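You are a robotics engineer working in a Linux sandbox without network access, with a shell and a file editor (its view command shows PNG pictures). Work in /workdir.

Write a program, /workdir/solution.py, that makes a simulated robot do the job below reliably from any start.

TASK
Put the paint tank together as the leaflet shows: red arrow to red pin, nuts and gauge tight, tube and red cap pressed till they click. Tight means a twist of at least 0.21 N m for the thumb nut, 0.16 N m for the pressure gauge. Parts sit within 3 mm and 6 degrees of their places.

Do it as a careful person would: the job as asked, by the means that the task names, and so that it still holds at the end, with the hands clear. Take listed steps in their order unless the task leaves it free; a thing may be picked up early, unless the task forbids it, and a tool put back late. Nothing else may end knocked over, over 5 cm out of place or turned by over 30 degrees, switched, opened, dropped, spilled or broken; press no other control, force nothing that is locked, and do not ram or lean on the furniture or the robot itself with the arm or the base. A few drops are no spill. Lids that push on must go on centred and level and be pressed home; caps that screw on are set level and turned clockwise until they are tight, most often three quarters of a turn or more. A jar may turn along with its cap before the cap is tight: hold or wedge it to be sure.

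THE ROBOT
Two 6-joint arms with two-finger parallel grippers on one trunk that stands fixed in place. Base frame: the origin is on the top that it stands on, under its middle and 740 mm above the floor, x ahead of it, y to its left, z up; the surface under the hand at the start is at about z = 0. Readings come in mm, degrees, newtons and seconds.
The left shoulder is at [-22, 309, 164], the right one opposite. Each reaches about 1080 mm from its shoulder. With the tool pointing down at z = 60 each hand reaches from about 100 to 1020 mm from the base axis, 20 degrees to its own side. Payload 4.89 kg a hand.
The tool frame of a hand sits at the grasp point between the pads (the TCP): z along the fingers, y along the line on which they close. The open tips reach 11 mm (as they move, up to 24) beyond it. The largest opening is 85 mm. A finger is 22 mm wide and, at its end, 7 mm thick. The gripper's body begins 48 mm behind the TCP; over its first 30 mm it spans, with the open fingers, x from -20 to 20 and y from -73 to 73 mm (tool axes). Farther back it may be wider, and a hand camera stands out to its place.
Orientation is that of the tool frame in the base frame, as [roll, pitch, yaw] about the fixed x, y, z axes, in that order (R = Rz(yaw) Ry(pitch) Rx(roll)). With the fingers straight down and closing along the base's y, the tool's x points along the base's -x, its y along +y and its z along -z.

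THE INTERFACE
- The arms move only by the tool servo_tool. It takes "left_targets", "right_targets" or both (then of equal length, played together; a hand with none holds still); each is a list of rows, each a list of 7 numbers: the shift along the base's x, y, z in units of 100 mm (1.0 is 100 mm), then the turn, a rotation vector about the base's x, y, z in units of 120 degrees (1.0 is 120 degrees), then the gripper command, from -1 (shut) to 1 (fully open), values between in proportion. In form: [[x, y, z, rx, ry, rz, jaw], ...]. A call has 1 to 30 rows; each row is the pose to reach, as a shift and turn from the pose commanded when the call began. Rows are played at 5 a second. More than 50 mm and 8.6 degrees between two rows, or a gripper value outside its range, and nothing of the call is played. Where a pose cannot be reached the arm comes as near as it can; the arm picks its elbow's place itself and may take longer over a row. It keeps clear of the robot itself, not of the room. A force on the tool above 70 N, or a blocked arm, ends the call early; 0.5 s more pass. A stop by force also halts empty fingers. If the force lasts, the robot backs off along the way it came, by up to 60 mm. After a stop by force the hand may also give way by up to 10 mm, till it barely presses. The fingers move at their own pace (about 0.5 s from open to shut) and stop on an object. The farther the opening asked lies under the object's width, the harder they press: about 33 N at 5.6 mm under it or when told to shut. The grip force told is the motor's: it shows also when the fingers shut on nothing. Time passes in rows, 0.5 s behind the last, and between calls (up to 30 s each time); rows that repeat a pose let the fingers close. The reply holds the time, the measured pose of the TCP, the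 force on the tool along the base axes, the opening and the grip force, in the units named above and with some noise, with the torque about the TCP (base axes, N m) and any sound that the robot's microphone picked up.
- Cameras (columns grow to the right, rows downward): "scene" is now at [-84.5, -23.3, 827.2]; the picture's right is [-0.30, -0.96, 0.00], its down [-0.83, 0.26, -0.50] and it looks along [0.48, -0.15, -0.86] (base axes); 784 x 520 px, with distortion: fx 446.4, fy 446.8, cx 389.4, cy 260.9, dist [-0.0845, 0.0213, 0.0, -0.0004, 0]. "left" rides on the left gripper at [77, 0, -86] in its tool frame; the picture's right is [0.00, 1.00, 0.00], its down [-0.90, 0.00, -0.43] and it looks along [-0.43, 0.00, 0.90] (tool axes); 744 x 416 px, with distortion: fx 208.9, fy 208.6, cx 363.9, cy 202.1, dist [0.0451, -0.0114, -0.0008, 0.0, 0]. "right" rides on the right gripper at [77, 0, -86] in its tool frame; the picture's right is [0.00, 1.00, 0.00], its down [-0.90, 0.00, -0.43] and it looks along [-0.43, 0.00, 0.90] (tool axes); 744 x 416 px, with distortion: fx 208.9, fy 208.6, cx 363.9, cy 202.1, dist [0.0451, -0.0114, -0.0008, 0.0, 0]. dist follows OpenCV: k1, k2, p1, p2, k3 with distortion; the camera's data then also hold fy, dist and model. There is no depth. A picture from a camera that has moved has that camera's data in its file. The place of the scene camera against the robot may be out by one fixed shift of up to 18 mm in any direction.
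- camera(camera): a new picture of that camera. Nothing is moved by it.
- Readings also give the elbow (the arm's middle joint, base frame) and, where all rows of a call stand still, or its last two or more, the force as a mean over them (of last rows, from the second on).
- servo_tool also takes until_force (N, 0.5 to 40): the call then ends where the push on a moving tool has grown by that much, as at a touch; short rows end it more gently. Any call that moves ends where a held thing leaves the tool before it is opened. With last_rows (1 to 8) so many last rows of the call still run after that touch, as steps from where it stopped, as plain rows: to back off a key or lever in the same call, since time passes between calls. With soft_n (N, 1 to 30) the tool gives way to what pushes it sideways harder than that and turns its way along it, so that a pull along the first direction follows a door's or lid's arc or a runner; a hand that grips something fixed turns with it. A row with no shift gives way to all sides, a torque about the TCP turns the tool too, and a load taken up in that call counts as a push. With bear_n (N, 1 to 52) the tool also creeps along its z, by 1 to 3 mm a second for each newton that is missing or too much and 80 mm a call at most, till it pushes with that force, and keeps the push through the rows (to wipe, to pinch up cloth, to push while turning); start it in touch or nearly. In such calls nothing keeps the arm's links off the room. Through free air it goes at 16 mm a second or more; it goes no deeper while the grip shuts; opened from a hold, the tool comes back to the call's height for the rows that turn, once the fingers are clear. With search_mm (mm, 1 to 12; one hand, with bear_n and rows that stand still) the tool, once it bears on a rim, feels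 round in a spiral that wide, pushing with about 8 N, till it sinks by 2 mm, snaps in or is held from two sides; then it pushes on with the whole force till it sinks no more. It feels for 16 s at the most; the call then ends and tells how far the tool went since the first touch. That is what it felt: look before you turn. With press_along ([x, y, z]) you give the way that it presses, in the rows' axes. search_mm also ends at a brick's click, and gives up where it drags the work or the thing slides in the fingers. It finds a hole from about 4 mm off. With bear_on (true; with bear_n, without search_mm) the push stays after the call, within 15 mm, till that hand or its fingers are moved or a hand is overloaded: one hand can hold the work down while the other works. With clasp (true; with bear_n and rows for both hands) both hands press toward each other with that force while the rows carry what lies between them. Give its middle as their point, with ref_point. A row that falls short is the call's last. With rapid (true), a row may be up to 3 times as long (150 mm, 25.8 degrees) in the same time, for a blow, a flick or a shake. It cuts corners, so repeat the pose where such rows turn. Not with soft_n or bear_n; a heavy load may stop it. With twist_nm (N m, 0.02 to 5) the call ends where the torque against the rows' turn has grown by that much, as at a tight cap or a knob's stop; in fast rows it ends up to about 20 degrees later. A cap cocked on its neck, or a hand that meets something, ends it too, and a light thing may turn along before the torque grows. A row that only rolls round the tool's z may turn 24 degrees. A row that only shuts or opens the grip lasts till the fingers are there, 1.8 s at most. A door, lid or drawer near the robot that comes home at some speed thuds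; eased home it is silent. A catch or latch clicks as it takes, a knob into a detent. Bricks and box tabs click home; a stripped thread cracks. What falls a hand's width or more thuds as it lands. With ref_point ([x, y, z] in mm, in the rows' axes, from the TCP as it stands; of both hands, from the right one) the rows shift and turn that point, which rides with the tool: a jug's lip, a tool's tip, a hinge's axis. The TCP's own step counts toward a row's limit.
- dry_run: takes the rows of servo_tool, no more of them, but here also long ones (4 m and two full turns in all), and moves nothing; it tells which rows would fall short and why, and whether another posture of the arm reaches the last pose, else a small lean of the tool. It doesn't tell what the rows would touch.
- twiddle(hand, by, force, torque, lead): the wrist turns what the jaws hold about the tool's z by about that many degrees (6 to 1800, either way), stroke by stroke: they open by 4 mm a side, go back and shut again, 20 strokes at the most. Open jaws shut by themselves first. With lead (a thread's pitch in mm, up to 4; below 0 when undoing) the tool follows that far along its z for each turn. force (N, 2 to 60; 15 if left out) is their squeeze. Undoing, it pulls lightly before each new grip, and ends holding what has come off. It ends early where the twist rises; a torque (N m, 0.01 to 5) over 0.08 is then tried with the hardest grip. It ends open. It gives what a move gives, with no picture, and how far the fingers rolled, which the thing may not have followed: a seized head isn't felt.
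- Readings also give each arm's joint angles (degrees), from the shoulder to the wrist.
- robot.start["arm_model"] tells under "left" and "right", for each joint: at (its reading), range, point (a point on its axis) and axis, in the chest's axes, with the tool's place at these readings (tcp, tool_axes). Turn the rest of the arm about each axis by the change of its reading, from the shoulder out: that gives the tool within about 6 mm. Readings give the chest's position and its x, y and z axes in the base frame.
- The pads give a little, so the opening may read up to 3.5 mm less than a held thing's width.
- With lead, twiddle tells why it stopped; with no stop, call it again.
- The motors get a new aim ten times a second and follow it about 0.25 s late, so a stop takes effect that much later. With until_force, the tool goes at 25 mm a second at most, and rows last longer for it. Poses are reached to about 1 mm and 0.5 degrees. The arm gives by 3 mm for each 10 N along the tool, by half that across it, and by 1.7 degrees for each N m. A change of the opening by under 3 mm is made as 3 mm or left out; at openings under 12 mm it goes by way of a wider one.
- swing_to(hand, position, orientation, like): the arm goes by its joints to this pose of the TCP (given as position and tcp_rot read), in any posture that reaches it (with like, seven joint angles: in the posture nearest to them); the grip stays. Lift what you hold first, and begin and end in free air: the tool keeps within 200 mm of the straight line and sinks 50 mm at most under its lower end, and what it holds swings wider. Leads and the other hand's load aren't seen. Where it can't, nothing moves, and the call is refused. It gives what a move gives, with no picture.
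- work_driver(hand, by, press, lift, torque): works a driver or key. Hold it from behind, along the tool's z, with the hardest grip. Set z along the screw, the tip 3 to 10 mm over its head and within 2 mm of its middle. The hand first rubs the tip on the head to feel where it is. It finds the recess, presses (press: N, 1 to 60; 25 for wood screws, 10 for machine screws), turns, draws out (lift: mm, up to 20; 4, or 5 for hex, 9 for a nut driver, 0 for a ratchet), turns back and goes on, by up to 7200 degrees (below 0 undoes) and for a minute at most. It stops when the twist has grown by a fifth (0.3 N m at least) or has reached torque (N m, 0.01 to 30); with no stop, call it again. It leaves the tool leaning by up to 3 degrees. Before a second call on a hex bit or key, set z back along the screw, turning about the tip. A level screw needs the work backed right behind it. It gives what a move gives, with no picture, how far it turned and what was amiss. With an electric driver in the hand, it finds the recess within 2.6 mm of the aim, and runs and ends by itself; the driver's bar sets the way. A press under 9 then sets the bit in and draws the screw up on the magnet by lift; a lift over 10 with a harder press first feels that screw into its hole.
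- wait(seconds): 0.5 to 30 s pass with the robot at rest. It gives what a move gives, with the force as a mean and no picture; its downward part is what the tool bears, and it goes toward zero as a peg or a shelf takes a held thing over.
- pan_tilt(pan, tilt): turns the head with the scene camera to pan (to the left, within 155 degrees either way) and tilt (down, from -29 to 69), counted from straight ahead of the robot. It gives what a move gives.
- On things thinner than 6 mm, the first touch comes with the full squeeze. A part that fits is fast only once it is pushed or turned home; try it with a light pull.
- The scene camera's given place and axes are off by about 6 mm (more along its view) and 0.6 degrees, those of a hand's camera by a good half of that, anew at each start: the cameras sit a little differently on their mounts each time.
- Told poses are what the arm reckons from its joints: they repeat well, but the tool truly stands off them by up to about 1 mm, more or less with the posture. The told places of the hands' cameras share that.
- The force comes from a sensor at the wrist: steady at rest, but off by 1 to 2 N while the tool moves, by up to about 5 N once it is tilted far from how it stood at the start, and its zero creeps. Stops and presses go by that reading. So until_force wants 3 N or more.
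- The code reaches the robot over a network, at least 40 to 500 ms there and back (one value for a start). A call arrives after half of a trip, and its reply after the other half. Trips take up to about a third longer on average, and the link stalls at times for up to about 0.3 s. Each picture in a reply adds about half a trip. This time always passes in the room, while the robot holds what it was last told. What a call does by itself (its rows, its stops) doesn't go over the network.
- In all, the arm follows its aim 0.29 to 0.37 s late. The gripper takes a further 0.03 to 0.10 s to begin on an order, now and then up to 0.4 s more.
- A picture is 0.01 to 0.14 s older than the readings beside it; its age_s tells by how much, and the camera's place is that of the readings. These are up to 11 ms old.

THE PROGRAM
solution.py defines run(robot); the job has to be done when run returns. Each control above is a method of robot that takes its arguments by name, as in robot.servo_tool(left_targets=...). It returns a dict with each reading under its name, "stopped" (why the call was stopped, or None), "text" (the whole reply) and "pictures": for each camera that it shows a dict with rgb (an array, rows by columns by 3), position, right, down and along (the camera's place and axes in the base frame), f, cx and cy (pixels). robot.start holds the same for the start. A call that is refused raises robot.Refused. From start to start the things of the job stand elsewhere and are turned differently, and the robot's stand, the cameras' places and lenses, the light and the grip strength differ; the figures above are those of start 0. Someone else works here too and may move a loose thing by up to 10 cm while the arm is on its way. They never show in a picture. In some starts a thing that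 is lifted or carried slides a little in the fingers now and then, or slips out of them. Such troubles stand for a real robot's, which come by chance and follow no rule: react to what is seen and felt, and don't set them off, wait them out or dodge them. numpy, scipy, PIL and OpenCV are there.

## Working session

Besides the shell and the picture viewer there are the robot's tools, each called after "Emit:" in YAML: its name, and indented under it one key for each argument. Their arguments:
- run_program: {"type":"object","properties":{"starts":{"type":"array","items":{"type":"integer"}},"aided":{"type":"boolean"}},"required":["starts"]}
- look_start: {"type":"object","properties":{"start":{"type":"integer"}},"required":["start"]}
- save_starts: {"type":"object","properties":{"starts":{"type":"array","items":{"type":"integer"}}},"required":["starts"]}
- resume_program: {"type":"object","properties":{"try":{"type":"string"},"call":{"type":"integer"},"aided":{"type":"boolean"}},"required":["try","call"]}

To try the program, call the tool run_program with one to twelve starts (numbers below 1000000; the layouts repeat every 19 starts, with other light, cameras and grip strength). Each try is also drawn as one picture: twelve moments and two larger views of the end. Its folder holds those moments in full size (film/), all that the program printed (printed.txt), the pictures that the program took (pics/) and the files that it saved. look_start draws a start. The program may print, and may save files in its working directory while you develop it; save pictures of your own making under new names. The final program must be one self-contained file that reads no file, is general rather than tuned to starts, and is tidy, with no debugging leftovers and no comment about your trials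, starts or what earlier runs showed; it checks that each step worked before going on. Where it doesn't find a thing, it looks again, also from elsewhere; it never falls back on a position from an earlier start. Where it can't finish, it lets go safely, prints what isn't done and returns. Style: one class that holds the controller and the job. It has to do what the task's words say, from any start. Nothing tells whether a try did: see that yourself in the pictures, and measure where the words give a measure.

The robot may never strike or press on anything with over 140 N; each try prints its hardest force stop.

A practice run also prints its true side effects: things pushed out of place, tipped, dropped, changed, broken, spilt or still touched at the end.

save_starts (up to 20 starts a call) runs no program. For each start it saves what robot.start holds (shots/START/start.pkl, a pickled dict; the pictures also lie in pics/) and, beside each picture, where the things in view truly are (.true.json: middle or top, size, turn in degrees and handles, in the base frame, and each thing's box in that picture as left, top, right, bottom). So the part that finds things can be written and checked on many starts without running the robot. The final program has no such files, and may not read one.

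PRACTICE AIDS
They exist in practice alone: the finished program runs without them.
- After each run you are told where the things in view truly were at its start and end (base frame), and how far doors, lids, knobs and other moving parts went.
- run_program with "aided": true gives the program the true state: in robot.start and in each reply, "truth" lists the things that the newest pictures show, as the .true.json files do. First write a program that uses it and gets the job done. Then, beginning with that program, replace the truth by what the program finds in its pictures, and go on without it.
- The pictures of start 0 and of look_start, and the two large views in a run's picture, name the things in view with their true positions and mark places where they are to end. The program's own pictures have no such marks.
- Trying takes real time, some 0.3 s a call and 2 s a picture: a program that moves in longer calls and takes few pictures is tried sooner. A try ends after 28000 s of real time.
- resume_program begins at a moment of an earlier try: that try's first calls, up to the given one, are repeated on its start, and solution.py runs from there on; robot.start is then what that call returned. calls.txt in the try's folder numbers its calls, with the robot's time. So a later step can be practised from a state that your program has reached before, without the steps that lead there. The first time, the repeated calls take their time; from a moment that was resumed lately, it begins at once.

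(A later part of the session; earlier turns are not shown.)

```bash
cd /workdir && cat src/1_motion.py
```

```text
class PaintTankJob:
    """The controller for both arms and the job that it does."""

    def __init__(self, robot):
        self.robot = robot
        self.reply = robot.start
        chest = np.array(robot.start["chest position"], float)
        self.base = {h: chest + robot.start["arm_model"][h]["point"][0] for h in HANDS}
        self.mount = {h: np.zeros(6) for h in HANDS}
        self.hand = "right"
        self.opening = OPEN
        self.clear_z, self.way_out = 0.0, UP
        self.heading, self.shunned = tool_axes(0), []
        self.held = self.hold = self.source = self.clearing = None
        self.snapped = False
        self.things = []
        self.tank = self.leaflet = self.wall = None
        self.block = Thing("block", (0, 0, 0))
        self.chance = np.random.default_rng(0)
        self.steps = list(STEPS)

    # ------------------------------------------------------------------ readings and moves

    def call(self, control, **arguments):
        try:
            self.reply = getattr(self.robot, control)(**arguments)
        except self.robot.Refused as reason:
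            raise Setback(f"the robot refused: {reason}") from reason
        self.snapped |= any(line.startswith("heard") and ("snap" in line or "click" in line)
                            for line in self.reply["text"].splitlines())

    def reading(self, name, hand=None):
        return np.array(self.reply[f"{hand or self.hand}_{name}"], float)

    def pose(self, hand=None):
        axes = Rotation.from_euler("xyz", self.reading("tcp_rot", hand), degrees=True).as_matrix()
        return self.reading("position", hand), axes

    def posture(self, hand=None):
        return np.delete(self.reading("joint angles", hand), 2)

    def width(self, hand=None):
        return float(self.reading("grip_width", hand))

    def play(self, shifts, turns, **options):
        """Plays rows of shifts and turns in one call; true if the call ran to its end."""
        jaw = np.full((len(shifts), 1), 2 * self.opening / OPEN - 1)
        rows = np.hstack([np.asarray(shifts) / 100.0, np.asarray(turns) / 120.0, jaw])
        self.call("servo_tool", **{f"{self.hand}_targets": rows.tolist()}, **options)
        if self.held and not self.grips(self.held):
            kind, self.held = self.held.kind, None
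            raise Setback(f"the {kind} has left the fingers")
        return not self.reply["stopped"]

    def grips(self, item):
        """Whether the fingers stand as wide as they do on a part."""
        width = GRIPS[item.kind].width
        return abs(self.width() - width) < min(4, 0.6 * width)

    def shift(self, by, turn=(0, 0, 0), step=30.0, **options):
        """Moves the tool along a straight line; true if nothing stopped it."""
        count = max(1, int(np.ceil(max(np.linalg.norm(by) / step, np.linalg.norm(turn) / 8))))
        for first in range(0, count, 30):
            share = np.arange(1, min(30, count - first) + 1)[:, None] / count
            if not self.play(share * by, share * turn, **options):
                return False
        return True

    def move(self, point, axes, **options):
        """Moves the tool straight to a pose; true if nothing stopped it."""
        here, now = self.pose()
        return self.shift(point - here, turn_between(now, axes), **options)

    def set_fingers(self, opening):
        self.opening = float(opening)
        self.shift(np.zeros(3))

    def travel(self, point, axes):
        """Takes the tool to a pose on a path that keeps the arm and its load clear."""
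        self.heading = axes
        path = self.plan_path(self.solve(point[None], axes[None])[0])
        points, frames = self.skeleton(path)[1:]
        strides = np.where(self.clearance(path[::5], berth=BERTH) > 0, 46, 22)
        self.clear_z, self.way_out, kept = 0.0, UP, [0]
        for i in range(1, len(points) - 1):
            if (np.linalg.norm(points[i + 1] - points[kept[-1]]) > strides[i // 5]
                    or np.linalg.norm(turn_between(frames[kept[-1]], frames[i + 1])) > 8):
                kept.append(i)
        kept.append(len(points) - 1)
        for first in range(0, len(kept) - 1, 21):
            start, rows = kept[first], kept[first + 1:first + 22]
            turns = turn_between(frames[start], frames[rows])
            if not self.play(points[rows] - points[start], turns):
                raise Setback(f"the arm was stopped: {self.reply['stopped']}")
        here, now = self.pose()
        if np.linalg.norm(here - point) > 8 or np.linalg.norm(turn_between(now, axes)) > 4:
            raise Setback("the arm fell short of its pose")
        self.clear_z = point[2]

    def rise(self):
        """Draws the tool straight back to the height at which it last arrived."""
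        height = max(self.clear_z - self.pose()[0][2], 0)
        self.shift(self.way_out / self.way_out[2] * height, step=12)

    # ------------------------------------------------------------------ the arm's geometry

    def solve(self, points, axes):
        """The joint angles for tool poses; NaN where a pose is out of reach."""
        mirror = np.array([1.0, -1.0 if self.hand == "left" else 1.0, 1.0])
        x, z = axes[:, :, 0] * mirror, axes[:, :, 2] * mirror
        wrist = (points - self.base[self.hand]) * mirror - HAND * z
        with np.errstate(invalid="ignore"):
            swing = (np.arctan2(wrist[:, 1], wrist[:, 0])
                     - np.arcsin(WRIST_OFFSET / np.hypot(wrist[:, 0], wrist[:, 1])))
            out, side = polar(1, np.degrees(swing)), polar(1, np.degrees(swing) + 90)
            dip = np.arctan2(-(z * out).sum(1), -z[:, 2])
            reach = (wrist * out).sum(1) - WRIST * np.cos(dip)
            rise = wrist[:, 2] + WRIST * np.sin(dip)
            elbow = np.arccos((reach ** 2 + rise ** 2 - UPPER_ARM ** 2 - FOREARM ** 2)
                              / (2 * UPPER_ARM * FOREARM))
            shoulder = np.arctan2(reach, rise) - np.arctan2(
                FOREARM * np.sin(elbow), UPPER_ARM + FOREARM * np.cos(elbow))
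            back = np.sin(dip)[:, None] * UP - np.cos(dip)[:, None] * out
            roll = np.arctan2((np.cross(back, x) * z).sum(1), (back * x).sum(1))
            joints = np.degrees(np.stack([swing, shoulder, elbow, shoulder + elbow - dip,
                                          np.arccos((z * side).sum(1)), roll], 1))
            joints[~((joints >= JOINT_LOW) & (joints <= JOINT_HIGH)).all(1)] = np.nan
        return joints

    def skeleton(self, joints, hand=None):
        """For postures: the corners of the arm from its foot outward, then the tool poses."""
        hand = hand or self.hand
        swing, shoulder, elbow, bend, tilt, roll = np.radians(joints).T[:, :, None]
        out, side = polar(1, joints[:, 0]), polar(1, joints[:, 0] + 90)
        dip = shoulder + elbow - bend
        upper = UPPER_ARM * (np.sin(shoulder) * out + np.cos(shoulder) * UP)
        fore = FOREARM * (np.sin(shoulder + elbow) * out + np.cos(shoulder + elbow) * UP)
        link = np.cos(dip) * out - np.sin(dip) * UP
        z = np.cos(tilt) * side - np.sin(tilt) * (np.cos(dip) * UP + np.sin(dip) * out)
        x = -np.cos(roll) * link - np.sin(roll) * np.cross(z, link)
        wrist = upper + fore + WRIST_OFFSET * side
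        corners = np.stack([
            0 * out - 110 * UP, 0 * out, (SHOULDER_OFFSET + 10) * side,
            (SHOULDER_OFFSET + 10) * side + upper, ELBOW_OFFSET * side + upper,
            ELBOW_OFFSET * side + upper + fore, wrist, wrist + WRIST * link,
            wrist + WRIST * link + 100 * z, wrist + WRIST * link + HAND * z], 1)
        mirror = np.array([1.0, -1.0 if hand == "left" else 1.0, 1.0])
        corners, x, z = corners * mirror + self.base[hand], x * mirror, z * mirror
        return corners[:, :-1], corners[:, -1], np.stack([x, np.cross(z, x), z], 2)

    @staticmethod
    def arm_balls(corners):
        """Balls that fill the links and the motors at their roots: centres, radii and links."""
        links = ((66, 66, 2), (62, 62, 2), (56, 62, 8), (60, 60, 3), (46, 62, 8), (56, 56, 3),
                 (50, 56, 3), (48, 56, 3))
        centres, radii, owners = [], [], []
        for i, (radius, motor, count) in enumerate(links):
            for share in np.arange(count) / (count - (i == len(links) - 1)):
                centres.append(corners[:, i] + share * (corners[:, i + 1] - corners[:, i]))
                radii.append(max(radius, motor - 50 * share))
                owners.append(i)
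        return np.stack(centres, 1), np.array(radii, float), np.array(owners)

    @staticmethod
    def tool_balls(opening):
        """Balls that fill the gripper and its camera, as x, y, z, radius in the tool frame."""
        tip, half = tip_reach(opening), opening / 2
        balls = [(0, 0, -112, 44), (0, 0, -84, 42), (50, 0, -116, 22), (82, 0, -97, 32)]
        for s in (-1, 1):
            balls += [(x, s * (half + 4), tip - z, 6) for x in (-6, 6) for z in (6, 17)]
            balls += [(0, s * (half + 7), tip - 30, 13), (0, s * (half + 12), tip - 46, 17),
                      (0, s * (34 + 0.26 * opening), -44, 20), (0, s * 48, -72, 24)]
        return np.array(balls, float)

    def load_balls(self):
        """Small balls on the outside of the held part, in the tool frame."""
        points = np.vstack([
            polar(out, angle) + polar(radius, np.linspace(0, 360, 4 + int(radius / 3))[1:], z)
            for out, angle, radius, foot, top in self.held.bulk
            for z in np.linspace(foot, top, 2 + int((top - foot) / 25))])
        return np.c_[(points - self.hold[0]) @ self.hold[1], np.full(len(points), 2.0)]

    def obstacles(self, ignore):
        """The things on the table as upright cylinders: x, y, radius, foot, top.

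        To ignore the tank is to ignore what is fitted to it, too.
        """
        things = [item for item in self.things
                  if ignore is not item and (ignore is not self.tank or item.spot is None)]
        return np.vstack([(0, 0, 60, 0, 200), *[item.columns() for item in things]])

    def clearance(self, joints, opening=None, ignore=None, berth=0.0):
        """For postures: the room left round the arm, the gripper and a load, less reserves."""
        room = np.full(len(joints), -999.0)
        valid = ~np.isnan(joints).any(1)
        if valid.any():
            room[valid] = self.gaps(joints[valid], opening, ignore, berth).min(1)
        return room

    def gaps(self, joints, opening=None, ignore=None, berth=0.0):
        """The same for each of the balls that move."""
        corners, points, frames = self.skeleton(joints)
        arm, arm_radii, owners = self.arm_balls(corners)
        if self.hand == "right":
            # The shoulder stands out sideways, and on its way it may have had to pass the tank.
            nearest = np.maximum(joints[:, 0] + 90, bearing(self.tank.place - corners[0, 1]))
            arm[:, np.argmax(owners == 2)] = corners[:, 1] + polar(SHOULDER_OFFSET + 21, nearest)
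        tool = self.tool_balls(max(self.width(), self.opening) if opening is None else opening)
        finger = tool[:, 3] < 10
        if self.held and ignore is not self.held:
            tool = np.vstack([tool, self.load_balls()])
            finger = np.r_[finger, np.zeros(len(tool) - len(finger), bool)]
        held = points[:, None] + np.einsum("nij,kj->nki", frames, tool[:, :3])
        moving = owners >= 2
        centres = np.concatenate([arm[:, moving], held], 1)
        radii = np.r_[arm_radii[moving] + 12, tool[:, 3] + np.where(tool[:, 3] > 15, 4, 1.5)]
        x, y, z = centres.transpose(2, 0, 1)
        gaps = [np.where(np.r_[np.zeros(moving.sum(), bool), finger], 99.0, z)]
        if self.wall is not None:
            gaps.append(y - self.wall)
        if self.leaflet is not None:
            gaps.append(self.leaflet_gap(centres))
        for cx, cy, radius, foot, top in self.obstacles(ignore):
            gaps.append(self.box_gap(np.hypot(x - cx, y - cy) - radius,
                                     np.maximum(foot - z, z - top)) - berth)
        gaps.append(np.hypot(x + 0.08 * z, y) - 45)
        gaps = np.min(gaps, 0) - radii
        gaps[gaps[:, 0] < 0, 0] *= 10

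        other = HANDS[1 - HANDS.index(self.hand)]
        far_corners, far_point, far_frame = self.skeleton(self.posture(other)[None], other)
        far, far_radii, _ = self.arm_balls(far_corners)
        far_tool = self.tool_balls(OPEN)
        far = np.vstack([far[0], far_point + far_tool[:, :3] @ far_frame[0].T])
        for centre, radius in zip(far, np.r_[far_radii, far_tool[:, 3]]):
            gaps = np.minimum(gaps, np.linalg.norm(centres - centre, axis=2) - radii - radius - 15)
        outer = np.r_[owners[moving] >= 6, np.ones(len(tool), bool)]
        gripper = np.r_[np.zeros(moving.sum(), bool), np.ones(len(tool), bool)]
        camera = np.r_[np.zeros(moving.sum()), tool[:, 0] > 40]
        for i in np.flatnonzero(owners <= 4):
            reserve = np.maximum(OWN_RESERVE[owners[i]] - 19 * camera, 4)
            gap = np.linalg.norm(centres - arm[:, i, None], axis=2) - radii - reserve
            mine = gripper if owners[i] == 4 else outer
            gaps[:, mine] = np.minimum(gaps, gap - arm_radii[i])[:, mine]
        return gaps

    @staticmethod
    def box_gap(a, b):
        """The distance from a body that is bounded by two faces at right angles."""
        return np.hypot(np.maximum(a, 0), np.maximum(b, 0)) + np.minimum(np.maximum(a, b), 0)

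    def leaflet_gap(self, points):
        """The distance from the leaflet's stand and from the wall behind it."""
        local = (points - self.leaflet.place) @ spin("z", self.leaflet.yaw)
        depth, across, height = np.moveaxis(local, -1, 0)
        slope = np.arctan2(LEAFLET_HEIGHT, LEAFLET_DEPTH)
        face = np.maximum(height * np.cos(slope) - depth * np.sin(slope), height - LEAFLET_HEIGHT)
        stand = self.box_gap(face, np.abs(across) - LEAFLET_WIDTH / 2) - 5
        return np.minimum(stand, self.leaflet.place[0] + BACK_WALL - points[..., 0])

    def plan_path(self, goal):
        """Postures from the present one to a goal: straight, by higher poses, or roundabout."""
        if np.isnan(goal).any():
            raise Setback("a pose is out of the arm's reach")
        ends = np.array([self.posture(), goal])
        at_ends = {berth: self.gaps(ends, berth=berth) for berth in (0.0, BERTH)}
        _, points, frames = self.skeleton(ends)

        def line(stops, step):
            return np.vstack([np.linspace(a, b, int(np.abs(b - a).max() / step) + 2)
                              for a, b in zip(stops, stops[1:])])

        def clear(stops, berth=0.0):
            path = line(stops, 2.0)
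            away = np.linalg.norm(self.skeleton(path)[1][:, None] - points, axis=2)
            # Near its ends a path may be as tight as they are.
            floor = np.minimum(at_ends[berth], at_ends[berth].min(1, keepdims=True).clip(-berth, 8))
            needed = floor - 0.5 + (0.06 + 0.01 * berth) * np.maximum(away - 15, 0)[:, :, None]
            enough = self.gaps(path, berth=berth) >= np.minimum(needed.min(1), 8.0)
            return path, np.logical_and.accumulate(enough.all(1))

        def length(stops):
            return (np.abs(np.diff(stops, axis=0) * [2, 2, 2, 1, 1, 1]).max(1) + 3).sum()

        def ways_out(end):
            ways = [UP * h for h in (40, 90, 150, 220)]
            ways += [UP * h - frames[end][:, 2] * d for d, h in ((70, 0), (70, 70), (150, 60))]
            found = self.solve(points[end] + np.array(ways), np.array([frames[end]] * len(ways)))
            return [[ends[end]]] + [[ends[end], q] for q in found if not np.isnan(q).any()
                                    and clear([ends[end], q])[1].all()]

        def grow(tree, target):
            route = min(tree, key=lambda stops: length([stops[-1], target]))
            path, free = clear([route[-1], target])
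            if free[1]:
                tree.append(route + [path[free][-1]])
            return free.all()

        def shortened(stops):
            if len(stops) < 3:
                return stops
            farthest = max(i for i in range(1, len(stops))
                           if i == 1 or clear([stops[0], stops[i]])[1].all())
            return [stops[0], *shortened(stops[farthest:])]

        trees = ways_out(0), ways_out(1)
        routes = sorted((a + b[::-1] for a in trees[0] for b in trees[1]), key=length)
        for berths in ((BERTH, 0.0), (0.0,)):
            for stops in routes:
                if all(clear(stops, berth)[1].all() for berth in berths):
                    return line(stops, 0.4)
        for turn in range(800):
            stray = self.chance.normal(0, (20, 20, 25, 8, 8, 30))
            stray[3] += stray[1] + stray[2]
            target = ends[0] + self.chance.uniform() * (goal - ends[0]) + stray
            grow(trees[turn % 2], np.clip(target, JOINT_LOW, JOINT_HIGH))
            if grow(trees[1 - turn % 2], trees[turn % 2][-1][-1]):
                return line(shortened(trees[0][-1] + trees[1][-1][::-1]), 0.4)
        raise Setback("no clear path for the arm")
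```

```bash
cd /workdir && cat src/2_view.py src/3_match.py; cat tankmoves.py; cat devlog.py; cat tail_quick.py; ls runs | tail -50
```

```text
    # ------------------------------------------------------------------ pictures

    def look(self, camera=None):
        """A picture, by default from the hand's camera, once the robot has come to rest."""
        camera = camera or self.hand
        self.call("wait", seconds=0.5)
        return self.view(camera, self.robot.camera(camera=camera)["pictures"][camera])

    def view(self, camera, picture):
        """A picture with its camera's data and a mask of what the robot doesn't hide."""
        axes = np.array([picture["right"], picture["down"], picture["along"]]).T
        rgb = cv2.GaussianBlur(picture["rgb"].astype(np.float32), (0, 0), 0.6)
        red, green, blue = np.log(rgb + 8).transpose(2, 0, 1)
        view = SimpleNamespace(
            camera=camera, origin=np.array(picture["position"], float),
            axes=Rotation.from_matrix(axes).as_matrix(), bend=np.array(picture["dist"], float),
            focal=np.array([picture["f"], picture["fy"]]),
            middle=np.array([picture["cx"], picture["cy"]]),
            light=np.log(rgb.mean(2) + 8), dark=-np.log(rgb.max(2) + 8), red=red - green,
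            warm=green - blue)
        view.free = self.unhidden(view)
        return view

    def stand(self, view):
        """Where a camera truly stood: its told pose, corrected for how it sits on its mount."""
        mount = self.mount.get(view.camera, np.zeros(6))
        return (view.origin + view.axes @ mount[:3],
                view.axes @ Rotation.from_rotvec(mount[3:], degrees=True).as_matrix())

    def project(self, view, points):
        """The pixels of points; far outside the picture for those that the lens can't see."""
        origin, axes = self.stand(view)
        local = (points - origin) @ axes
        flat = local[..., :2] / np.maximum(local[..., 2:], 1e-3)
        beyond = np.maximum(np.linalg.norm(flat, axis=-1, keepdims=True) / 2.12, 1)
        x, y = np.moveaxis(flat / beyond, -1, 0)
        k1, k2, p1, p2, k3 = view.bend
        r2 = x * x + y * y
        scale = 1 + r2 * (k1 + r2 * (k2 + r2 * k3))
        bent = np.stack([x * scale + 2 * p1 * x * y + p2 * (r2 + 2 * x * x),
                         y * scale + 2 * p2 * x * y + p1 * (r2 + 2 * y * y)], -1)
        return bent * np.minimum(beyond, 10) * view.focal + view.middle

    def unhidden(self, view):
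        """The pixels that show neither the camera's own gripper nor an arm."""
        free = np.ones(view.light.shape, np.uint8)
        corner = np.array([(x, y, z) for x in (0, 1) for y in (0, 1) for z in (0, 1)], float)
        globe = np.vstack([polar(np.cos(t), np.arange(0, 360, 30), np.sin(t))
                           for t in np.radians([-70, -35, 0, 35, 70])])
        bodies = []
        for hand in HANDS:
            point, frame = self.pose(hand)
            corners = self.skeleton(self.posture(hand)[None], hand)[0]
            centres, radii, owners = self.arm_balls(corners)
            shown = owners < (5 if hand == view.camera else 9)
            bodies += [c + r * globe for c, r in zip(centres[0, shown], radii[shown])]
            if hand != view.camera:
                bodies += [point + frame @ ball[:3] + (ball[3] + 3) * globe
                           for ball in self.tool_balls(self.width(hand))]
                continue
            half, tip = self.width(hand) / 2, tip_reach(self.width(hand))
            pad = (-12, half - 1, tip - 42) + corner * (24, 13, 43)
            knuckle = np.vstack([(-16, half - 1, tip - 40) + corner * (32, 26, 8),
                                 (-21, 8, -70) + corner * (42, 62, 14)])
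            body = (-30, -38, -75) + corner * (60, 76, 28)
            bodies += [point + (part * (1, s, 1)) @ frame.T
                       for part in (pad, knuckle, body) for s in (-1, 1)]
        for body in bodies:
            self.cover_up(view, free, body)
        free[[0, 1, -2, -1]] = 0
        free[:, [0, 1, -2, -1]] = 0
        return free

    @staticmethod
    def sample(image, pixels):
        """An image's values at pixels of any array shape; 0 outside it."""
        return map_coordinates(image, [pixels[..., 1], pixels[..., 0]], order=1, output=float)

    # ------------------------------------------------------------------ finding shapes

    def slopes(self, view, channel, free, grid, z):
        """An image as seen from above at a height: its edge directions, and where it has data."""
        pixels = self.project(view, np.dstack([grid.real, grid.imag, np.full(grid.shape, z)]))
        pixels = pixels.astype(np.float32)
        image = cv2.remap(getattr(view, channel), pixels, None, cv2.INTER_LINEAR,
                          borderMode=cv2.BORDER_REPLICATE)
        seen = cv2.erode(cv2.remap(free, pixels, None, cv2.INTER_NEAREST), np.ones((3, 3)))
        along_x, along_y = np.gradient(cv2.GaussianBlur(image, (0, 0), 0.8))
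        slope = along_x + 1j * along_y
        faint = 0.02 if channel == "light" else 0.08
        return seen * slope / np.sqrt(np.abs(slope) ** 2 + faint ** 2), seen

    def scan(self, view, rings, middle, span, behind=()):
        """Places round a point where concentric rings show, the best first, with their scores."""
        widest = max(ring.radius for ring in rings)
        pitch = 2.0 if widest > 30 else 1.4
        steps = np.arange(-span - widest, span + widest, pitch)
        grid = (middle[0] + steps)[:, None] + 1j * (middle[1] + steps)
        away = grid - complex(*view.origin[:2])
        free = self.unshaded(view, behind, middle[2])
        score = shown = 0.0
        for ring in rings:
            near = np.arange(-int(ring.radius / pitch) - 1, int(ring.radius / pitch) + 2) * pitch
            offset = near[:, None] + 1j * near
            band = np.maximum(1 - np.abs(np.abs(offset) - ring.radius) / pitch, 0)
            band /= band.sum() * len(rings)
            outward = -np.exp(1j * np.angle(offset))
            field, seen = self.slopes(view, ring.channel, free, grid, middle[2] + ring.top)
            if ring.foot is not None:
                low, _ = self.slopes(view, ring.channel, free, grid, middle[2] + ring.foot)
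                field = (field * (ring.sign * (field * away.conj()).real > 0)
                         + low * (ring.sign * (low * away.conj()).real <= 0))
            field, outward = (ring.sign * field, outward) if ring.sign else (field**2, outward**2)
            score = score + fftconvolve(field, band * outward.conj(), "same").real
            shown = shown + fftconvolve(seen, band, "same")
        score = score / np.maximum(shown, 0.6)
        peaks = (score == maximum_filter(score, int(min(widest, 20)))) & (score > 0.2)
        peaks &= np.abs(grid - complex(*middle[:2])) < span * 1.3
        order = np.argsort(-score[peaks])[:12]
        return [(np.array([g.real, g.imag, middle[2]]), s)
                for g, s in zip(grid[peaks][order], score[peaks][order])]

    def unshaded(self, view, things, level):
        """A view's free pixels less those that things cover with what stands above a level."""
        free = view.free.copy()
        for item in things:
            for x, y, radius, foot, top in item.columns():
                rim = (x, y, 0) + polar(radius, np.arange(0, 360, 15))
                if top > level + 0.5:
                    ends = [rim + z * UP for z in (max(foot, level), top)]
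                    self.cover_up(view, free, np.vstack(ends))
        return free

    def cover_up(self, view, mask, corners):
        """Clears the pixels of a mask that a convex body covers."""
        ahead = corners[(corners - view.origin) @ view.axes[:, 2] > 5]
        if len(ahead) > 2:
            cv2.fillConvexPoly(mask, cv2.convexHull(self.project(view, ahead).astype(np.int32)), 0)

    def contrast(self, view, channel, points, gaps):
        """How clearly a channel is higher a gap before points than a gap beyond them."""
        before, beyond = self.project(view, points - gaps), self.project(view, points + gaps)
        image = getattr(view, channel)
        seen = self.sample(view.free, before) * self.sample(view.free, beyond) > 0.99
        return seen * np.tanh((self.sample(image, before) - self.sample(image, beyond)) / 0.15)

    @staticmethod
    def outline(ring, eye):
        """Points of a ring as seen from a place, with their tangents and outward normals."""
        centre = polar(ring.out, ring.angle)
        if ring.sides:
            faces = np.repeat(ring.angle + 180 + np.arange(ring.sides) * 360 / ring.sides, 7)
            along = np.tile(np.linspace(-0.7, 0.7, 7), ring.sides) * np.tan(np.pi / ring.sides)
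            points = polar(ring.radius, faces, ring.top) + polar(ring.radius * along, faces + 90)
            return centre + points, polar(1, faces + 90), polar(1, faces)
        angles = np.linspace(0, 360, int(np.clip(1.2 * ring.radius + 12, 16, 90)), endpoint=False)
        if ring.foot is None:
            points = polar(ring.radius, angles, ring.top)
            return centre + points, polar(1, angles + 90), polar(1, angles)
        toward, away = bearing(eye - centre), apart(eye, centre)
        half = np.degrees(np.arccos(ring.radius / max(away, ring.radius)))
        facing, length = np.abs(wrap(angles - toward)) < half, max(ring.top - ring.foot, 0)
        count = int(length * away / np.linalg.norm(eye - centre) / 2) * (half > 0)
        pieces = ((angles[facing != (eye[2] > ring.top)], ring.top, 1),
                  (angles[facing != (eye[2] < ring.foot)], ring.foot, -1),
                  (toward + np.tile([-half, half], count),
                   np.repeat(np.linspace(ring.foot, ring.top, count + 2)[1:-1], 2), 0))
        return np.hstack([(centre + polar(ring.radius, a, z), polar(abs(end), a + 90, 1 - abs(end)),
                           polar(1, a, end * (length > 0))) for a, z, end in pieces])

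    def edges(self, view, free, ring, pose, reach):
        """The edges that a picture shows near a ring's outline, to a fraction of a pixel."""
        axes = stance(pose)
        local, tangents, normals = self.outline(ring, (view.origin - pose[:3]) @ axes)
        pixels, ahead, outside = (self.project(view, pose[:3] + (local + 0.2 * d) @ axes.T)
                                  for d in (0, tangents, normals))
        across = (ahead - pixels)[:, ::-1] * (1, -1)
        across *= np.sign((across * (outside - pixels)).sum(1))[:, None]
        across /= np.linalg.norm(across, axis=1)[:, None] + 1e-9
        steps = np.arange(-reach - 1, reach + 1.01, 0.25)
        lines = pixels[:, None] + steps[:, None] * across[:, None]
        seen = self.sample(free, lines[:, ::4]).min(1) > 0.99
        profile = cv2.remap(getattr(view, ring.channel), lines.astype(np.float32), None,
                            cv2.INTER_CUBIC)
        if ring.channel == "light":
            profile = np.exp(profile) / np.exp(profile).mean(1, keepdims=True)
        rise, steps = profile[:, 4:] - profile[:, :-4], steps[2:-2]
        strength = rise * ring.sign if ring.sign else np.abs(rise)
        middle = strength[:, 1:-1]
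        crest = (middle >= strength[:, :-2]) & (middle > strength[:, 2:]) & (middle > 0)
        best = 1 + np.argmax(crest * middle / (1 + (steps[1:-1] / reach) ** 2), 1)
        rows = np.arange(len(best))
        a, b, c = (strength[rows, best + i] for i in (-1, 0, 1))
        found = seen & crest[rows, best - 1] & (b > (0.025 if ring.channel == "light" else 0.06))
        offset = steps[best] + 0.125 * (a - c) / np.minimum(a - 2 * b + c, -1e-9)
        channel = (1, 0) if ring.channel == "light" else (0, 1)
        return SimpleNamespace(
            view=view, local=local[found], across=across[found], count=len(seen), seen=seen.sum(),
            pixels=(pixels + offset[:, None] * across)[found],
            bloom=np.outer(np.sign(rise[rows, best])[found], channel))

    def fit(self, views, rings, pose, slack, behind=(), mount=None, in_sight=0.35):
        """Fits a thing's pose, and a camera's mount if one is named, to the edges in views.

        The slack tells how far each value of the pose may be off. Gives the pose and the
        share of the outline in sight that bears it out.
        """
        reaches = (14, 7, 3, 1.5) if slack[0] > 5 else (4, 2.5, 1.5)
        state = np.r_[pose, self.mount[mount] if mount else np.zeros(6), 0.0, 0.0]
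        slack = np.r_[slack, np.repeat([3.0, 0.4] if mount else [0, 0], 3), 0.2, 0.8]
        loose, first = slack > 0, np.r_[pose, np.zeros(8)]
        axis = stance(pose)[:, 2]
        level = pose[2] + min(height * axis[2] - ring.radius * np.hypot(*axis[:2]) for ring in rings
                              for height in (ring.top, ring.foot) if height is not None)
        masks = [self.unshaded(view, behind, level + 1) for view in views]

        def misses(values):
            state[loose] = values
            if mount:
                self.mount[mount] = state[6:12].copy()
            axes, strain = stance(state), (state - first)[loose] / slack[loose] * 0.3
            return np.concatenate([
                ((self.project(e.view, state[:3] + e.local @ axes.T) - e.pixels) * e.across).sum(1)
                - e.bloom @ state[12:] for e in found] + [strain])

        for reach in reaches:
            found = [self.edges(view, free, ring, state[:6], reach)
                     for view, free in zip(views, masks) for ring in rings]
            result = least_squares(misses, state[loose], loss="cauchy", f_scale=reach / 5,
                                   x_scale=slack[loose], max_nfev=25)
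            allowed = np.concatenate([np.abs(e.bloom) @ (0.8, 1.4) for e in found])
            near = (np.abs(misses(result.x)[:-loose.sum()]) < allowed).sum()
        least = in_sight * sum(e.count for e in found) / np.sqrt(len(views))
        return state[:6], near / max(sum(e.seen for e in found), least)

import sys,re
for run in sys.argv[1:]:
    last=None; ctx=[]
    for l in open(f'runs/{run}/log.txt'):
        m=re.search(r"' tank', \[([-\d.]+), ([-\d.]+)\], [\d.-]+, ([-\d.]+)",l)
        if m:
            now=[float(x) for x in m.groups()]
            if last and max(abs(a-b) for a,b in zip(now,last))>1.5: print(run,last,'->',now); print(''.join(ctx[-5:]),end='')
            last=now; ctx=[]
        else: ctx.append(re.sub(' +',' ',l)[:230].rstrip()+'\n')
wrap=lambda d:(d+180)%360-180
import pickle, os, time, traceback, copy, cv2, numpy as np
def instrument(job, robot, trace=('make_room','pick','bring','insert','release','inspect','run_down','tighten','put_back','press','recover','sight_tank','take_stock','regard','locate','check_tip','push_inside','feel_in','seek_fallen','seek_aloft','lie_of')):
    """saves every view with its readings, for offline work, and prints a trace"""
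    np.set_printoptions(precision=1,suppress=True,linewidth=220)
    os.makedirs('views',exist_ok=True); n=[0]; old=job.view; calls=[0]
    log=open('log.txt','w')
    def say(*a): print(*a,file=log,flush=True)
    job.say=say
    def state(): return copy.deepcopy({k:([tuple(x) for x in v] if k=='steps' else v if k not in('things','tank','block','leaflet','held') else None) for k,v in vars(job).items() if not callable(v) and k not in('robot','reply')})
    def th(t): return t and {k:v for k,v in vars(t).items() if k!="rings"}
    def view(camera,picture):
        v=old(camera,picture)
        r={k:x for k,x in job.reply.items() if k not in('pictures','arm_model')}
        p={k:x for k,x in picture.items() if k!='rgb'}; p['png']=cv2.imencode('.png',picture['rgb'])[1]
        who=[f.name for f in traceback.extract_stack() if f.filename.endswith('solution.py')]
        pickle.dump(dict(camera=camera,picture=p,reply=r,state=state(),who=who,things=[th(t) for t in job.things],held=th(job.held),leaflet=th(job.leaflet),truth=last.get('truth'),call=calls[0]),open('views/%03d.pkl'%n[0],'wb')); v.n=n[0]
        t=last.get('truth'); t=t.get('things',[]) if isinstance(t,dict) else t or []
        k=job.held.kind if job.held else job.steps[0][0] if job.steps else 'tank'
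        say('      view',n[0],'call',calls[0],who[-3:-1],[(x['name'][-5:],x['centre'][:2],x['foot_top_z'][0],x['yaw'],x['tilt']) for x in t if 'paint tank' in x['name'] or (k in x['name'] and (k!='nut' or np.hypot(*(np.array(x['centre'][:2])-r['right_position'][:2]))<60))])
        n[0]+=1
        return v
    last={}
    class Wrap:
        def __getattr__(s,a):
            f=getattr(robot,a)
            if a in('start','Refused'): return f
            def g(**k):
                r=f(**k); calls[0]+=1
                if a=='camera': last['truth']=r.get('truth'); return r
                extra=[l[:150] for l in r['text'].split('\n') if l and not l.startswith(('left_','right_','left joints','right joints','chest','head','time_s','hardest press','stops so far'))]
                if extra: say('      call',calls[0],a,r['time_s'],r['right_position'],'F',r['right_ft_force'],'w',r['right_grip_width'],[e.replace('the force on the tool changed by as much as was asked','TOUCH').split('; the commanded')[0] for e in extra])
                return r
            return g
    job.robot=Wrap(); job.view=view
    def hook(name):
        f=getattr(job,name)
        def g(*a,**k):
            tag=[getattr(x,'kind',x) for x in a if type(x) in (tuple,str,float,int) or hasattr(x,'kind')]
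            h0=job.held and job.held_pose()
            if name not in('make_room','regard','locate','release','sight_tank','bring','feel_in','lie_of'): say('%s %s call %d t %.0f'%(name,tag,calls[0],job.reply['time_s']))
            try: r=f(*a,**k)
            except Exception as e: say('   !!',name,repr(e)); raise
            if name=='regard': say('   regard',h0[:3],'->',wrap(job.held_pose()-h0))
            if name=='locate' and len(a[1])==1: say('   locate',a[0].kind,r,a[0].place,round(a[0].yaw,1))
            if name=='inspect': say('   inspect',r,'off',None if r is None else np.array(r[:2])-job.on_tank(a[0].spot,0)[:2])
            if name=='pick': say('   hold lean %.0f'%np.degrees(np.arcsin(-job.hold[1][2,0])),'w',job.width(),job.posture())
            if name=='insert': say('   foot',job.held_pose(),job.reading('ft_force'))
            if name=='feel_in': say('   felt',r,np.array(getattr(job,'probe_log',0)),'z %.1f'%job.held_pose()[2])
            if name=='lie_of': say('   lie',a[0],len(a[1]),a[2],'%.2f'%r[0],r[1][:3],'tilt %.0f'%np.hypot(*r[1][4:]))
            if name=='seek_aloft': say('   aloft',r,job.things[-1].pose)
            if name=='make_room': say('   tank at',job.tank.place,round(job.tank.yaw,1))
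            if name=='check_tip': say('   tip',getattr(job,'tip_log',None))
            if name=='take_stock': say('  ',[(t.kind,*t.place[:2].round().astype(int).tolist()) for t in job.things])
            return r
        setattr(job,name,g)
    for name in trace:
        if hasattr(job,name): hook(name)
    pickle.dump({k:x for k,x in robot.start.items() if k!='pictures'},open('views/start.pkl','wb'))

def run(robot):
    import sys; sys.path.insert(0,'/workdir'); import devlog
    J=PaintTankJob(robot)
    J.run_down=lambda item: J.inspect(item, GRIPS[item.kind].height+GRIPS[item.kind].depth, GRIPS[item.kind].opening)
    J.tighten=lambda item: item.kind=='gauge' and J.run_down(item)
    devlog.instrument(J,robot)
    J.work()
024_start30
024_start31
024_start36
024_start37
026_start29
026_start30
026_start31
026_start38
027_start39
027_start49
028_start40
028_start45
029_start39
029_start41
029_start42
029_start43
030_start44
030_start47
031_start44
031_start47
032_start48
032_start50
032_start52
032_start55
033_start61
033_start62
033_start65
033_start70
033_start73
034_start70
035_start70
036_start70
037_start70
037_start72
038_start21
038_start22
038_start70
038_start72
039_start21
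039_start22
039_start70
039_start72
040_start23
040_start24
040_start70
040_start72
041_start23
041_start70
042_start32
042_start51
```

```bash
cd /workdir && cat src/4_survey.py
```

```text
    # ------------------------------------------------------------------ finding the things

    def find_wall(self, views):
        """The y of the side wall, where the grey top meets the warmer wall on the tank's right."""
        x, y = np.meshgrid(np.arange(150, 700, 12.0), self.tank.place[1] - np.arange(150, 700, 3.0))
        points = np.dstack([x, y, 0 * x])
        score = sum(self.contrast(view, "warm", points, np.array([0, 7.0, 0])).mean(1)
                    for view in views)
        return y[np.argmax(score), 0] if score.max() > 0.35 else None

    def find_leaflet(self, views):
        """The leaflet on its sloping stand behind the tank, by the edges of the white sheet."""
        half, share = LEAFLET_WIDTH / 2, np.linspace(0.03, 0.9, 10)[:, None]
        flank = share * (LEAFLET_DEPTH, 0, LEAFLET_HEIGHT)
        points = np.vstack([np.linspace((0, -half + 8, 3), (0, half - 8, 3), 24),
                            flank + (0, half, 3), flank + (0, -half, 3)])
        gaps = np.repeat([(-1.0, 0, 0), (0, 1, 0), (0, -1, 0)], (24, 10, 10), 0)
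        best = np.array([self.tank.place[0] + 230, self.tank.place[1], 0.0])
        for spans, steps in (((130, 200, 6), (8, 10, 3)), ((10, 12, 3), (2, 2, 1))):
            poses = best + np.stack(np.meshgrid(*(np.arange(-a, a + 1, b) for a, b
                                                  in zip(spans, steps))), -1).reshape(-1, 3)
            axes = np.swapaxes(spin("z", poses[:, 2:]), 1, 2)
            moved = (poses * (1, 1, 0))[:, None] + points @ axes
            score = sum(self.contrast(view, "light", moved, gaps @ axes * max(steps[0], 4)).mean(1)
                        for view in views)
            best = poses[np.argmax(score)]
        return Thing("leaflet", best * (1, 1, 0), best[2]) if score.max() > 0.5 else None

    def search(self, kind, views, middle, span, behind=(), fallen=False):
        """The places where views agree that a thing of a kind stands or lies, the surest first."""
        rings, least = FALLEN[kind][1:3] if fallen else (RINGS[kind], LEAST_SCORE[kind])
        sightings = [(place, score) for view in views
                     for place, score in self.scan(view, rings, middle, span, behind)
                     if score > least and self.on_table(place)]
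        places = []
        while sightings:
            votes = [sum(s for q, s in sightings if apart(p, q) < 10) for p, _ in sightings]
            best = sightings[np.argmax(votes)][0]
            places.append(np.mean([q for q, _ in sightings if apart(best, q) < 10], 0))
            sightings = [(q, s) for q, s in sightings if apart(best, q) >= 10]
        return places

    def on_table(self, place):
        """Whether a place lies on the free part of the top."""
        return (min(apart(place, base) for base in (*self.base.values(), (0, 0))) > 80
                and (self.wall is None or place[1] > self.wall)
                and (self.leaflet is None or self.leaflet_gap(place * (1, 1, 0)) > 0))

    def find_mark(self, views, place, out, z):
        """The angle round a place at which a red mark shows, or None."""
        angles = np.arange(0, 360, 1.0)
        redness = np.zeros(len(angles))
        for view in views:
            pixels = self.project(view, place + polar(out, angles[:, None], z))
            red = (self.sample(view.red, pixels) - self.sample(view.warm, pixels)).mean(1)
            red = np.convolve(np.r_[red[-1], red, red[0]], np.ones(3) / 3, "valid")
            redness += np.maximum(red - np.median(red), 0) * self.sample(view.free, pixels).min(1)
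        if redness.max() < 0.25:
            return None
        near = np.abs(wrap(angles - angles[np.argmax(redness)])) < 16
        near &= redness > redness.max() / 2
        return bearing(polar(redness[near], angles[near]).sum(0))

    def measure(self, item, views, guesses, slack):
        """A thing's pose near the guess that the views bear out best, or None if there is none."""
        behind = [other for other in self.things + [self.held] if other not in (item, None)
                  and (item.kind, other.kind) != ("liner", "tank")]
        behind = [] if item is self.held or item.aloft else behind
        best, most = None, 0.4 if item.tipped else 0.55
        for guess in guesses:
            pose, support = self.fit(views, item.rings, guess, slack, behind)
            if support > most and apart(pose, guess) < max(8, 2.5 * slack[0]):
                best, most = pose, support + 0.02
        return best

    def sightings(self, item, views, middle, span):
        """Guesses at the pose of a standing thing, from what shows within a span of a point."""
        mark = MARKS.get(item.kind)
        others = [other for other in self.things if other.kind == item.kind and other is not item]
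        for place in self.search(item.kind, views, middle, span)[:4]:
            yaw = self.find_mark(views, place, *mark) if mark else item.yaw
            if yaw is not None and all(apart(place, other.place) > 15 for other in others):
                yield np.r_[place, yaw, item.tilt]

    def locate(self, item, views, span):
        """Finds a thing again within a span of where it was; true if it shows."""
        guesses = [] if item.tipped else list(self.sightings(item, views, item.place, span))
        play = 3 * (item.aloft or (item.kind in WIDE and item.tilt.any()))
        slack = (3, 3, play, 2 * (item.kind in MARKS), play, play)
        pose = self.measure(item, views, guesses + [item.pose], slack)
        if pose is not None:
            item.pose = pose
            self.place_block()
        return pose is not None

    def place_block(self):
        """Puts the block that holds the gauge and the tube where those two are."""
        gauge, tube = ([item for item in self.loose(kind) if not item.tipped] for kind in REST)
        if gauge and tube and abs(apart(gauge[0].place, tube[0].place) - BLOCK_PITCH) < 10:
            self.block.yaw = bearing(tube[0].place - gauge[0].place)
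        if tube:
            self.block.place = tube[0].place * (1, 1, 0) - polar(BLOCK_PITCH / 2, self.block.yaw)

    def loose(self, kind):
        return [item for item in self.things if item.kind == kind and item.spot is None]

    def fitted(self, kind):
        return [item for item in self.things if item.kind == kind and item.spot is not None]

    def lacks(self, kind):
        """Whether the leaflet shows more parts of a kind than have been found."""
        needed = {step.spot for step in STEPS if step.kind == kind}
        return len(self.loose(kind) + self.fitted(kind)) < len(needed)

    def on_tank(self, spot, z):
        return self.tank.place + polar(spot[0], self.tank.yaw + spot[1], z)

    def follow_tank(self, views, span=20):
        """Finds the tank again, by its cover once that is on; true if it shows."""
        guide = (self.fitted("cover") or [self.tank])[0]
        if not self.locate(guide, views, span):
            return False
        self.tank.place, self.tank.yaw = guide.place * (1, 1, 0), guide.yaw
        for item in self.things:
            if item.spot is not None:
                item.place, item.yaw = self.on_tank(item.spot, item.place[2]), self.tank.yaw
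        return True

    def look_from(self, point, yaw):
        """A picture from the clear pose that is nearest to the one wished for."""
        steps = (0, -40, 40, -90, 90)
        options = np.array([(x, y, z, turn) for x in steps for y in steps for z in (0, 60)
                            for turn in (0, -15, 15, -30, 30)])
        points = point + options[:, :3]
        axes = np.array([tool_axes(yaw + turn) for turn in options[:, 3]])
        room = self.clearance(self.solve(points, axes))
        best = np.argmax(np.minimum(room, 20) - 0.1 * np.linalg.norm(options, axis=1))
        if room[best] < 5:
            raise Setback("the arm has no room for a look")
        self.travel(points[best], axes[best])
        return self.look()

    def looks(self, place, stops):
        """Pictures from stops that are given as x, y, z from a place and yaw."""
        self.set_fingers(OPEN)
        views = []
        for *offset, yaw in stops:
            try:
                views.append(self.look_from(place + offset, yaw))
            except Setback as trouble:
                print(f"a view is left out: {trouble}")
        return views

    def tour(self, stray=0.0):
        """Pictures of the whole top, from above the tank and from both of its sides.

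        The poses are scattered by a share of their usual spacing, to see behind things.
        """
        side = -150 if self.wall is None else self.wall - self.tank.place[1] + 220
        stops = np.array([(45, 0, 260, 0), (100, 150, 340, 0), (0, 25, 400, 90),
                          (-60, 230, 340, 180), (-45, 0, 260, 180), (0, side, 340, 180),
                          (0, -25, 400, -90), (130, side, 340, 0)])
        scatter = stray * self.chance.uniform(-1, 1, stops.shape) * (90, 70, 0, 45)
        views = self.looks(self.tank.place, stops + scatter)
        if not views:
            raise Setback("the arm gets no view of the top")
        return views

    def park(self):
        """Takes the hand up and out of the way."""
        inward = 0 if self.hand == "left" else 130
        self.travel(self.base[self.hand] * (1, 1, 0) + (330, inward, 450), tool_axes(0))

    def calibrate(self, views):
        """Finds how the hand's camera sits on its mount, from views of the tank at several yaws."""
        self.mount[self.hand] = np.zeros(6)
        marks = [(view, self.project(view, place + FLANGE_Z * UP)) for view in views
                 for place in self.search("tank", [view], self.tank.place, 40)[:1]]
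        if len(marks) < 3:
            raise Setback("the hand's camera doesn't see the tank")

        def misses(values):
            self.mount[self.hand] = values[2:]
            return np.concatenate([self.project(view, np.r_[values[:2], FLANGE_Z]) - pixel
                                   for view, pixel in marks] + [values[2:5] / 4, values[5:] / 0.5])

        rough = least_squares(misses, np.r_[self.tank.place[:2], np.zeros(6)], loss="soft_l1").x
        self.mount[self.hand], self.tank.place = rough[2:], np.r_[rough[:2], 0]
        pin = self.find_mark(views, self.tank.place, *MARKS["tank"])
        if pin is None:
            raise Setback("the red pin is not to be seen")
        pose, support = self.fit(views, DETAILS["tank"], (*self.tank.place, pin, 0, 0),
                                 (5, 5, 0, 3, 0, 0), mount=self.hand)
        if support < 0.5:
            raise Setback("the views of the tank disagree")
        self.tank.place, self.tank.yaw = pose[:3], pose[3]

    def seated(self, item, views):
        """The pose of a part in its seat, or None if the views don't show it there."""
        seat = SEATS[item.kind]
        guesses = [(*self.on_tank(item.spot, z), self.tank.yaw, 0, 0)
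                   for z in {seat.rest, seat.home}]
        for z in (COLLAR_Z, PIN_Z) if item.kind == "gasket" else ():
            places = self.search("gasket", views, self.on_tank(item.spot, z), 40)
            guesses += [(*place, 0, 0, 0) for place in places[:1]]
        return self.measure(item, views, guesses, PLAY.get(item.kind, (0.3, 0.3, 4, 0, 0, 0)))

    def take_stock(self, views):
        """Finds all parts that are still to be fitted; the one in turn may be in its seat."""
        kind, spot, _ = self.steps[0]
        self.things = [self.tank] + [item for item in self.things if item.spot is not None
                                     and (item.kind, item.spot) != (kind, spot)]
        item = Thing(kind, self.on_tank(spot, SEATS[kind].rest), self.tank.yaw, spot=spot)
        if self.seated(item, views) is not None:
            self.things.append(item)
        for kind in filter(self.lacks, ("liner", "cover", "gasket", "tube", "gauge", "nut", "cap")):
            middle = np.array([*self.tank.place[:2], REST.get(kind, 0.0)])
            for place in self.search(kind, views, middle, 420, self.things):
                item = Thing(kind, place)
                if self.lacks(kind) and self.locate(item, views, 12):
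                    self.things.append(item)
        self.place_block()
        self.things.append(self.block)

    def lie_of(self, kind, views, ground):
        """How well views bear out a fallen part over a point of a surface, and how it then lies."""
        def sight(view):
            free = self.unshaded(view, self.things, ground[2])
            pixels = self.project(view, ground + polar(12, np.arange(0, 360, 45), 12))
            return self.sample(free, pixels).mean() / np.linalg.norm(view.origin - ground)

        views, fits = sorted(views, key=sight)[-3:], []
        for angle in FALLEN[kind].tilts:
            headings = 1 if angle in (0, 180) else 36 if kind == "tube" else 8
            for tilt in polar(angle, np.arange(headings) * 360 / headings)[:, :2]:
                guess, play = lying(kind, ground, tilt), 4 * (headings > 1)
                if kind == "cover":
                    guess[3] = self.find_mark(views, guess[:3], *MARKS[kind]) or 0
                slack = (6, 6, play / 2, 2 * (kind == "cover"), play, play)
                pose, support = self.fit(views, FALLEN[kind].rings, guess, slack, self.things,
                                         in_sight=1.3)
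                support *= np.abs(Thing(kind, pose[:3], tilt=pose[4:]).ground - ground).max() < 15
                fits.append((support + 0.05 * (play == 0) + 0.02 * (angle == 0), pose))
        return max(fits, key=lambda fit: fit[0])

    def seek_fallen(self, kind, views):
        """Looks for a part that may lie any way up, on the table or the cover; true if found."""
        surfaces = [(0, 420)] + [(COVER_Z + PLATE, 70)] * len(self.fitted("cover"))
        fits = [self.lie_of(kind, views, ground) for z, span in surfaces for fallen in (False, True)
                for ground in self.search(kind, views, self.tank.place + z * UP, span, self.things,
                                          fallen)[:1 + 3 * fallen]]
        support, pose = max(fits, key=lambda fit: fit[0], default=(0, None))
        if support < 0.35:
            return False
        item = Thing(kind, pose[:3], tilt=pose[4:])
        ground = item.ground * (1, 1, 0) + UP * (COVER_Z + PLATE) * (item.ground[2] > COLLAR_Z)
        height = 200 if kind in WIDE else 110
        close = self.looks(ground, [(0, 0, height, yaw) for yaw in (0, 110, -110)])
        support, item.pose = self.lie_of(kind, close + views, ground)
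        if support > 0.45:
            item.rings = FALLEN[kind].rings if item.tipped else item.rings
            self.things.append(item)
        return item in self.things

    def dark_rings(self, views):
        """Poses of the gasket at any tilt: rings through the space that most views show dark."""
        space = self.tank.place + np.mgrid[-320:320:5, -320:320:5, 0:180:5].reshape(3, -1).T
        votes, radius = 0.0, GRIPS["gasket"].out
        for view in views:
            thin = cv2.morphologyEx(view.dark, cv2.MORPH_TOPHAT, np.ones((25, 25)))
            votes += self.sample(view.free * np.where(thin > 0.3, 1, -1), self.project(view, space))
        cloud = space[np.argsort(-votes)[:1500]]
        first, *others = self.chance.choice(cloud, (3, 50000))
        a, b = others - first
        normals = np.cross(a, b)
        areas = np.linalg.norm(normals, axis=1, keepdims=True) + 1e-9
        spokes = np.cross((a * a).sum(1)[:, None] * b - (b * b).sum(1)[:, None] * a,
                          normals) / areas ** 2 / 2
        fitting = np.abs(np.linalg.norm(spokes, axis=1) - radius) < 2
        axes = (normals / areas * np.where(normals[:, 2:] < 0, -1, 1))[fitting]
        poses = [np.r_[middle - 4 * axis, 0, tilt_of(axis)]
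                 for middle, axis in zip((first + spokes)[fitting], axes)]
        rim, tree = polar(radius, np.arange(0, 360, 10), 4), KDTree(cloud)
        return sorted(poses, key=lambda pose: np.minimum(
            tree.query(pose[:3] + rim @ stance(pose).T)[0], 8).sum())[:3]

    def seek_aloft(self, kind, views):
        """Looks for a wide part that has fallen onto or against the tank; true if it is found."""
        item = Thing(kind, self.tank.place + STUD_Z * UP)
        guesses = self.dark_rings(views) if kind == "gasket" else [
            np.r_[guess[:4], tilt] for guess in self.sightings(item, views, item.place, 100)
            for tilt in (LEVEL, *polar(8, np.arange(0, 360, 90))[:, :2])]
        pose = self.measure(item, views, guesses, (7, 7, 6, 3 * (kind in MARKS), 5, 5))
        if pose is not None:
            item.pose = pose
            self.things.append(item)
        return pose is not None

    def overview(self):
        """Finds the tank, the wall and the leaflet roughly, turning the head if need be."""
        views = [self.view(*named) for named in self.robot.start["pictures"].items()]
        for pan in (None, -35, 0, -60, 30):
            if pan is not None:
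                self.call("pan_tilt", pan=pan, tilt=55)
                views.append(self.look("scene"))
            for place in self.search("tank", views, np.array([400.0, -100, 0]), 550)[:1]:
                self.tank = Thing("tank", place)
                self.things = [self.tank]
                self.wall, self.leaflet = self.find_wall(views), self.find_leaflet(views)
            if self.wall is not None and self.leaflet is not None:
                return
        if self.tank is None:
            raise Setback("the tank is not to be seen")

    def survey(self, stray):
        """Finds the tank and the room round it, sets up the hand's camera, and takes stock."""
        self.overview()
        self.hand = "left"
        self.park()
        self.hand = "right"
        views = self.tour(stray)
        self.calibrate(views)
        self.wall = self.find_wall(views) or self.wall
        self.leaflet = self.find_leaflet(views) or self.leaflet
        self.take_stock(views)
```

```bash
cd /workdir && grep -n -B8 -A6 "first touch" runs/042_start32/log.txt | cut -c1-330 | sed 's/  */ /g' | head -120
```

```text
78- locate nut True [ 256.3 -105.8 0. ] 0.0
79- view 31 call 126 ['install', 'pick'] [('b nut', [257.0, -106.0], 0.0, -26.0, 0), (' tank', [351.0, -317.0], 0.0, -94.0, 0)]
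80- regard [ 256.4 -105.9 -0. ] -> [ 0.1 0. -0. 0. 0. 0. ]
81- hold lean -0 w 27.6 [ 36.5 -5.4 138.7 133.2 89.6 -0.5]
82- view 32 call 130 ['bring', 'sight_tank'] [('b nut', [392.0, -335.0], 273.0, -85.0, 0), (' tank', [351.0, -317.0], 0.0, -94.0, 0)]
83- locate cover True [ 349.8 -316. 120. ] 176.2
84-insert [(79.0, 45.0)] call 131 t 261
85- call 133 servo_tool 264.4 [291.3, -368.3, 168.3] F [1.3, -0.9, 0.0] w 27.6 ['stopped in row 5 (right hand): TOUCH']
86: call 135 servo_tool 284.2 [286.5, -373.3, 160.0] F [4.8, 12.0, 11.5] w 26.8 ['the right tool went since the first touch: [-4.0, -4.7, -1.5]']
87- felt True 0 z 132.1
88- foot [ 285.8 -374.2 132.1 -108.9 0.4 0.2] [3.3 7.2 6.9]
89-run_down ['nut'] call 141 t 292
90-inspect ['nut', 27.5, 44] call 141 t 292
91- view 33 call 144 ['<lambda>', 'inspect'] [('b nut', [287.0, -375.0], 133.0, -90.0, 0), (' tank', [328.0, -307.0], 0.0, -76.0, 0)]
92- locate cover False [ 349.8 -316. 120. ] 176.2
```

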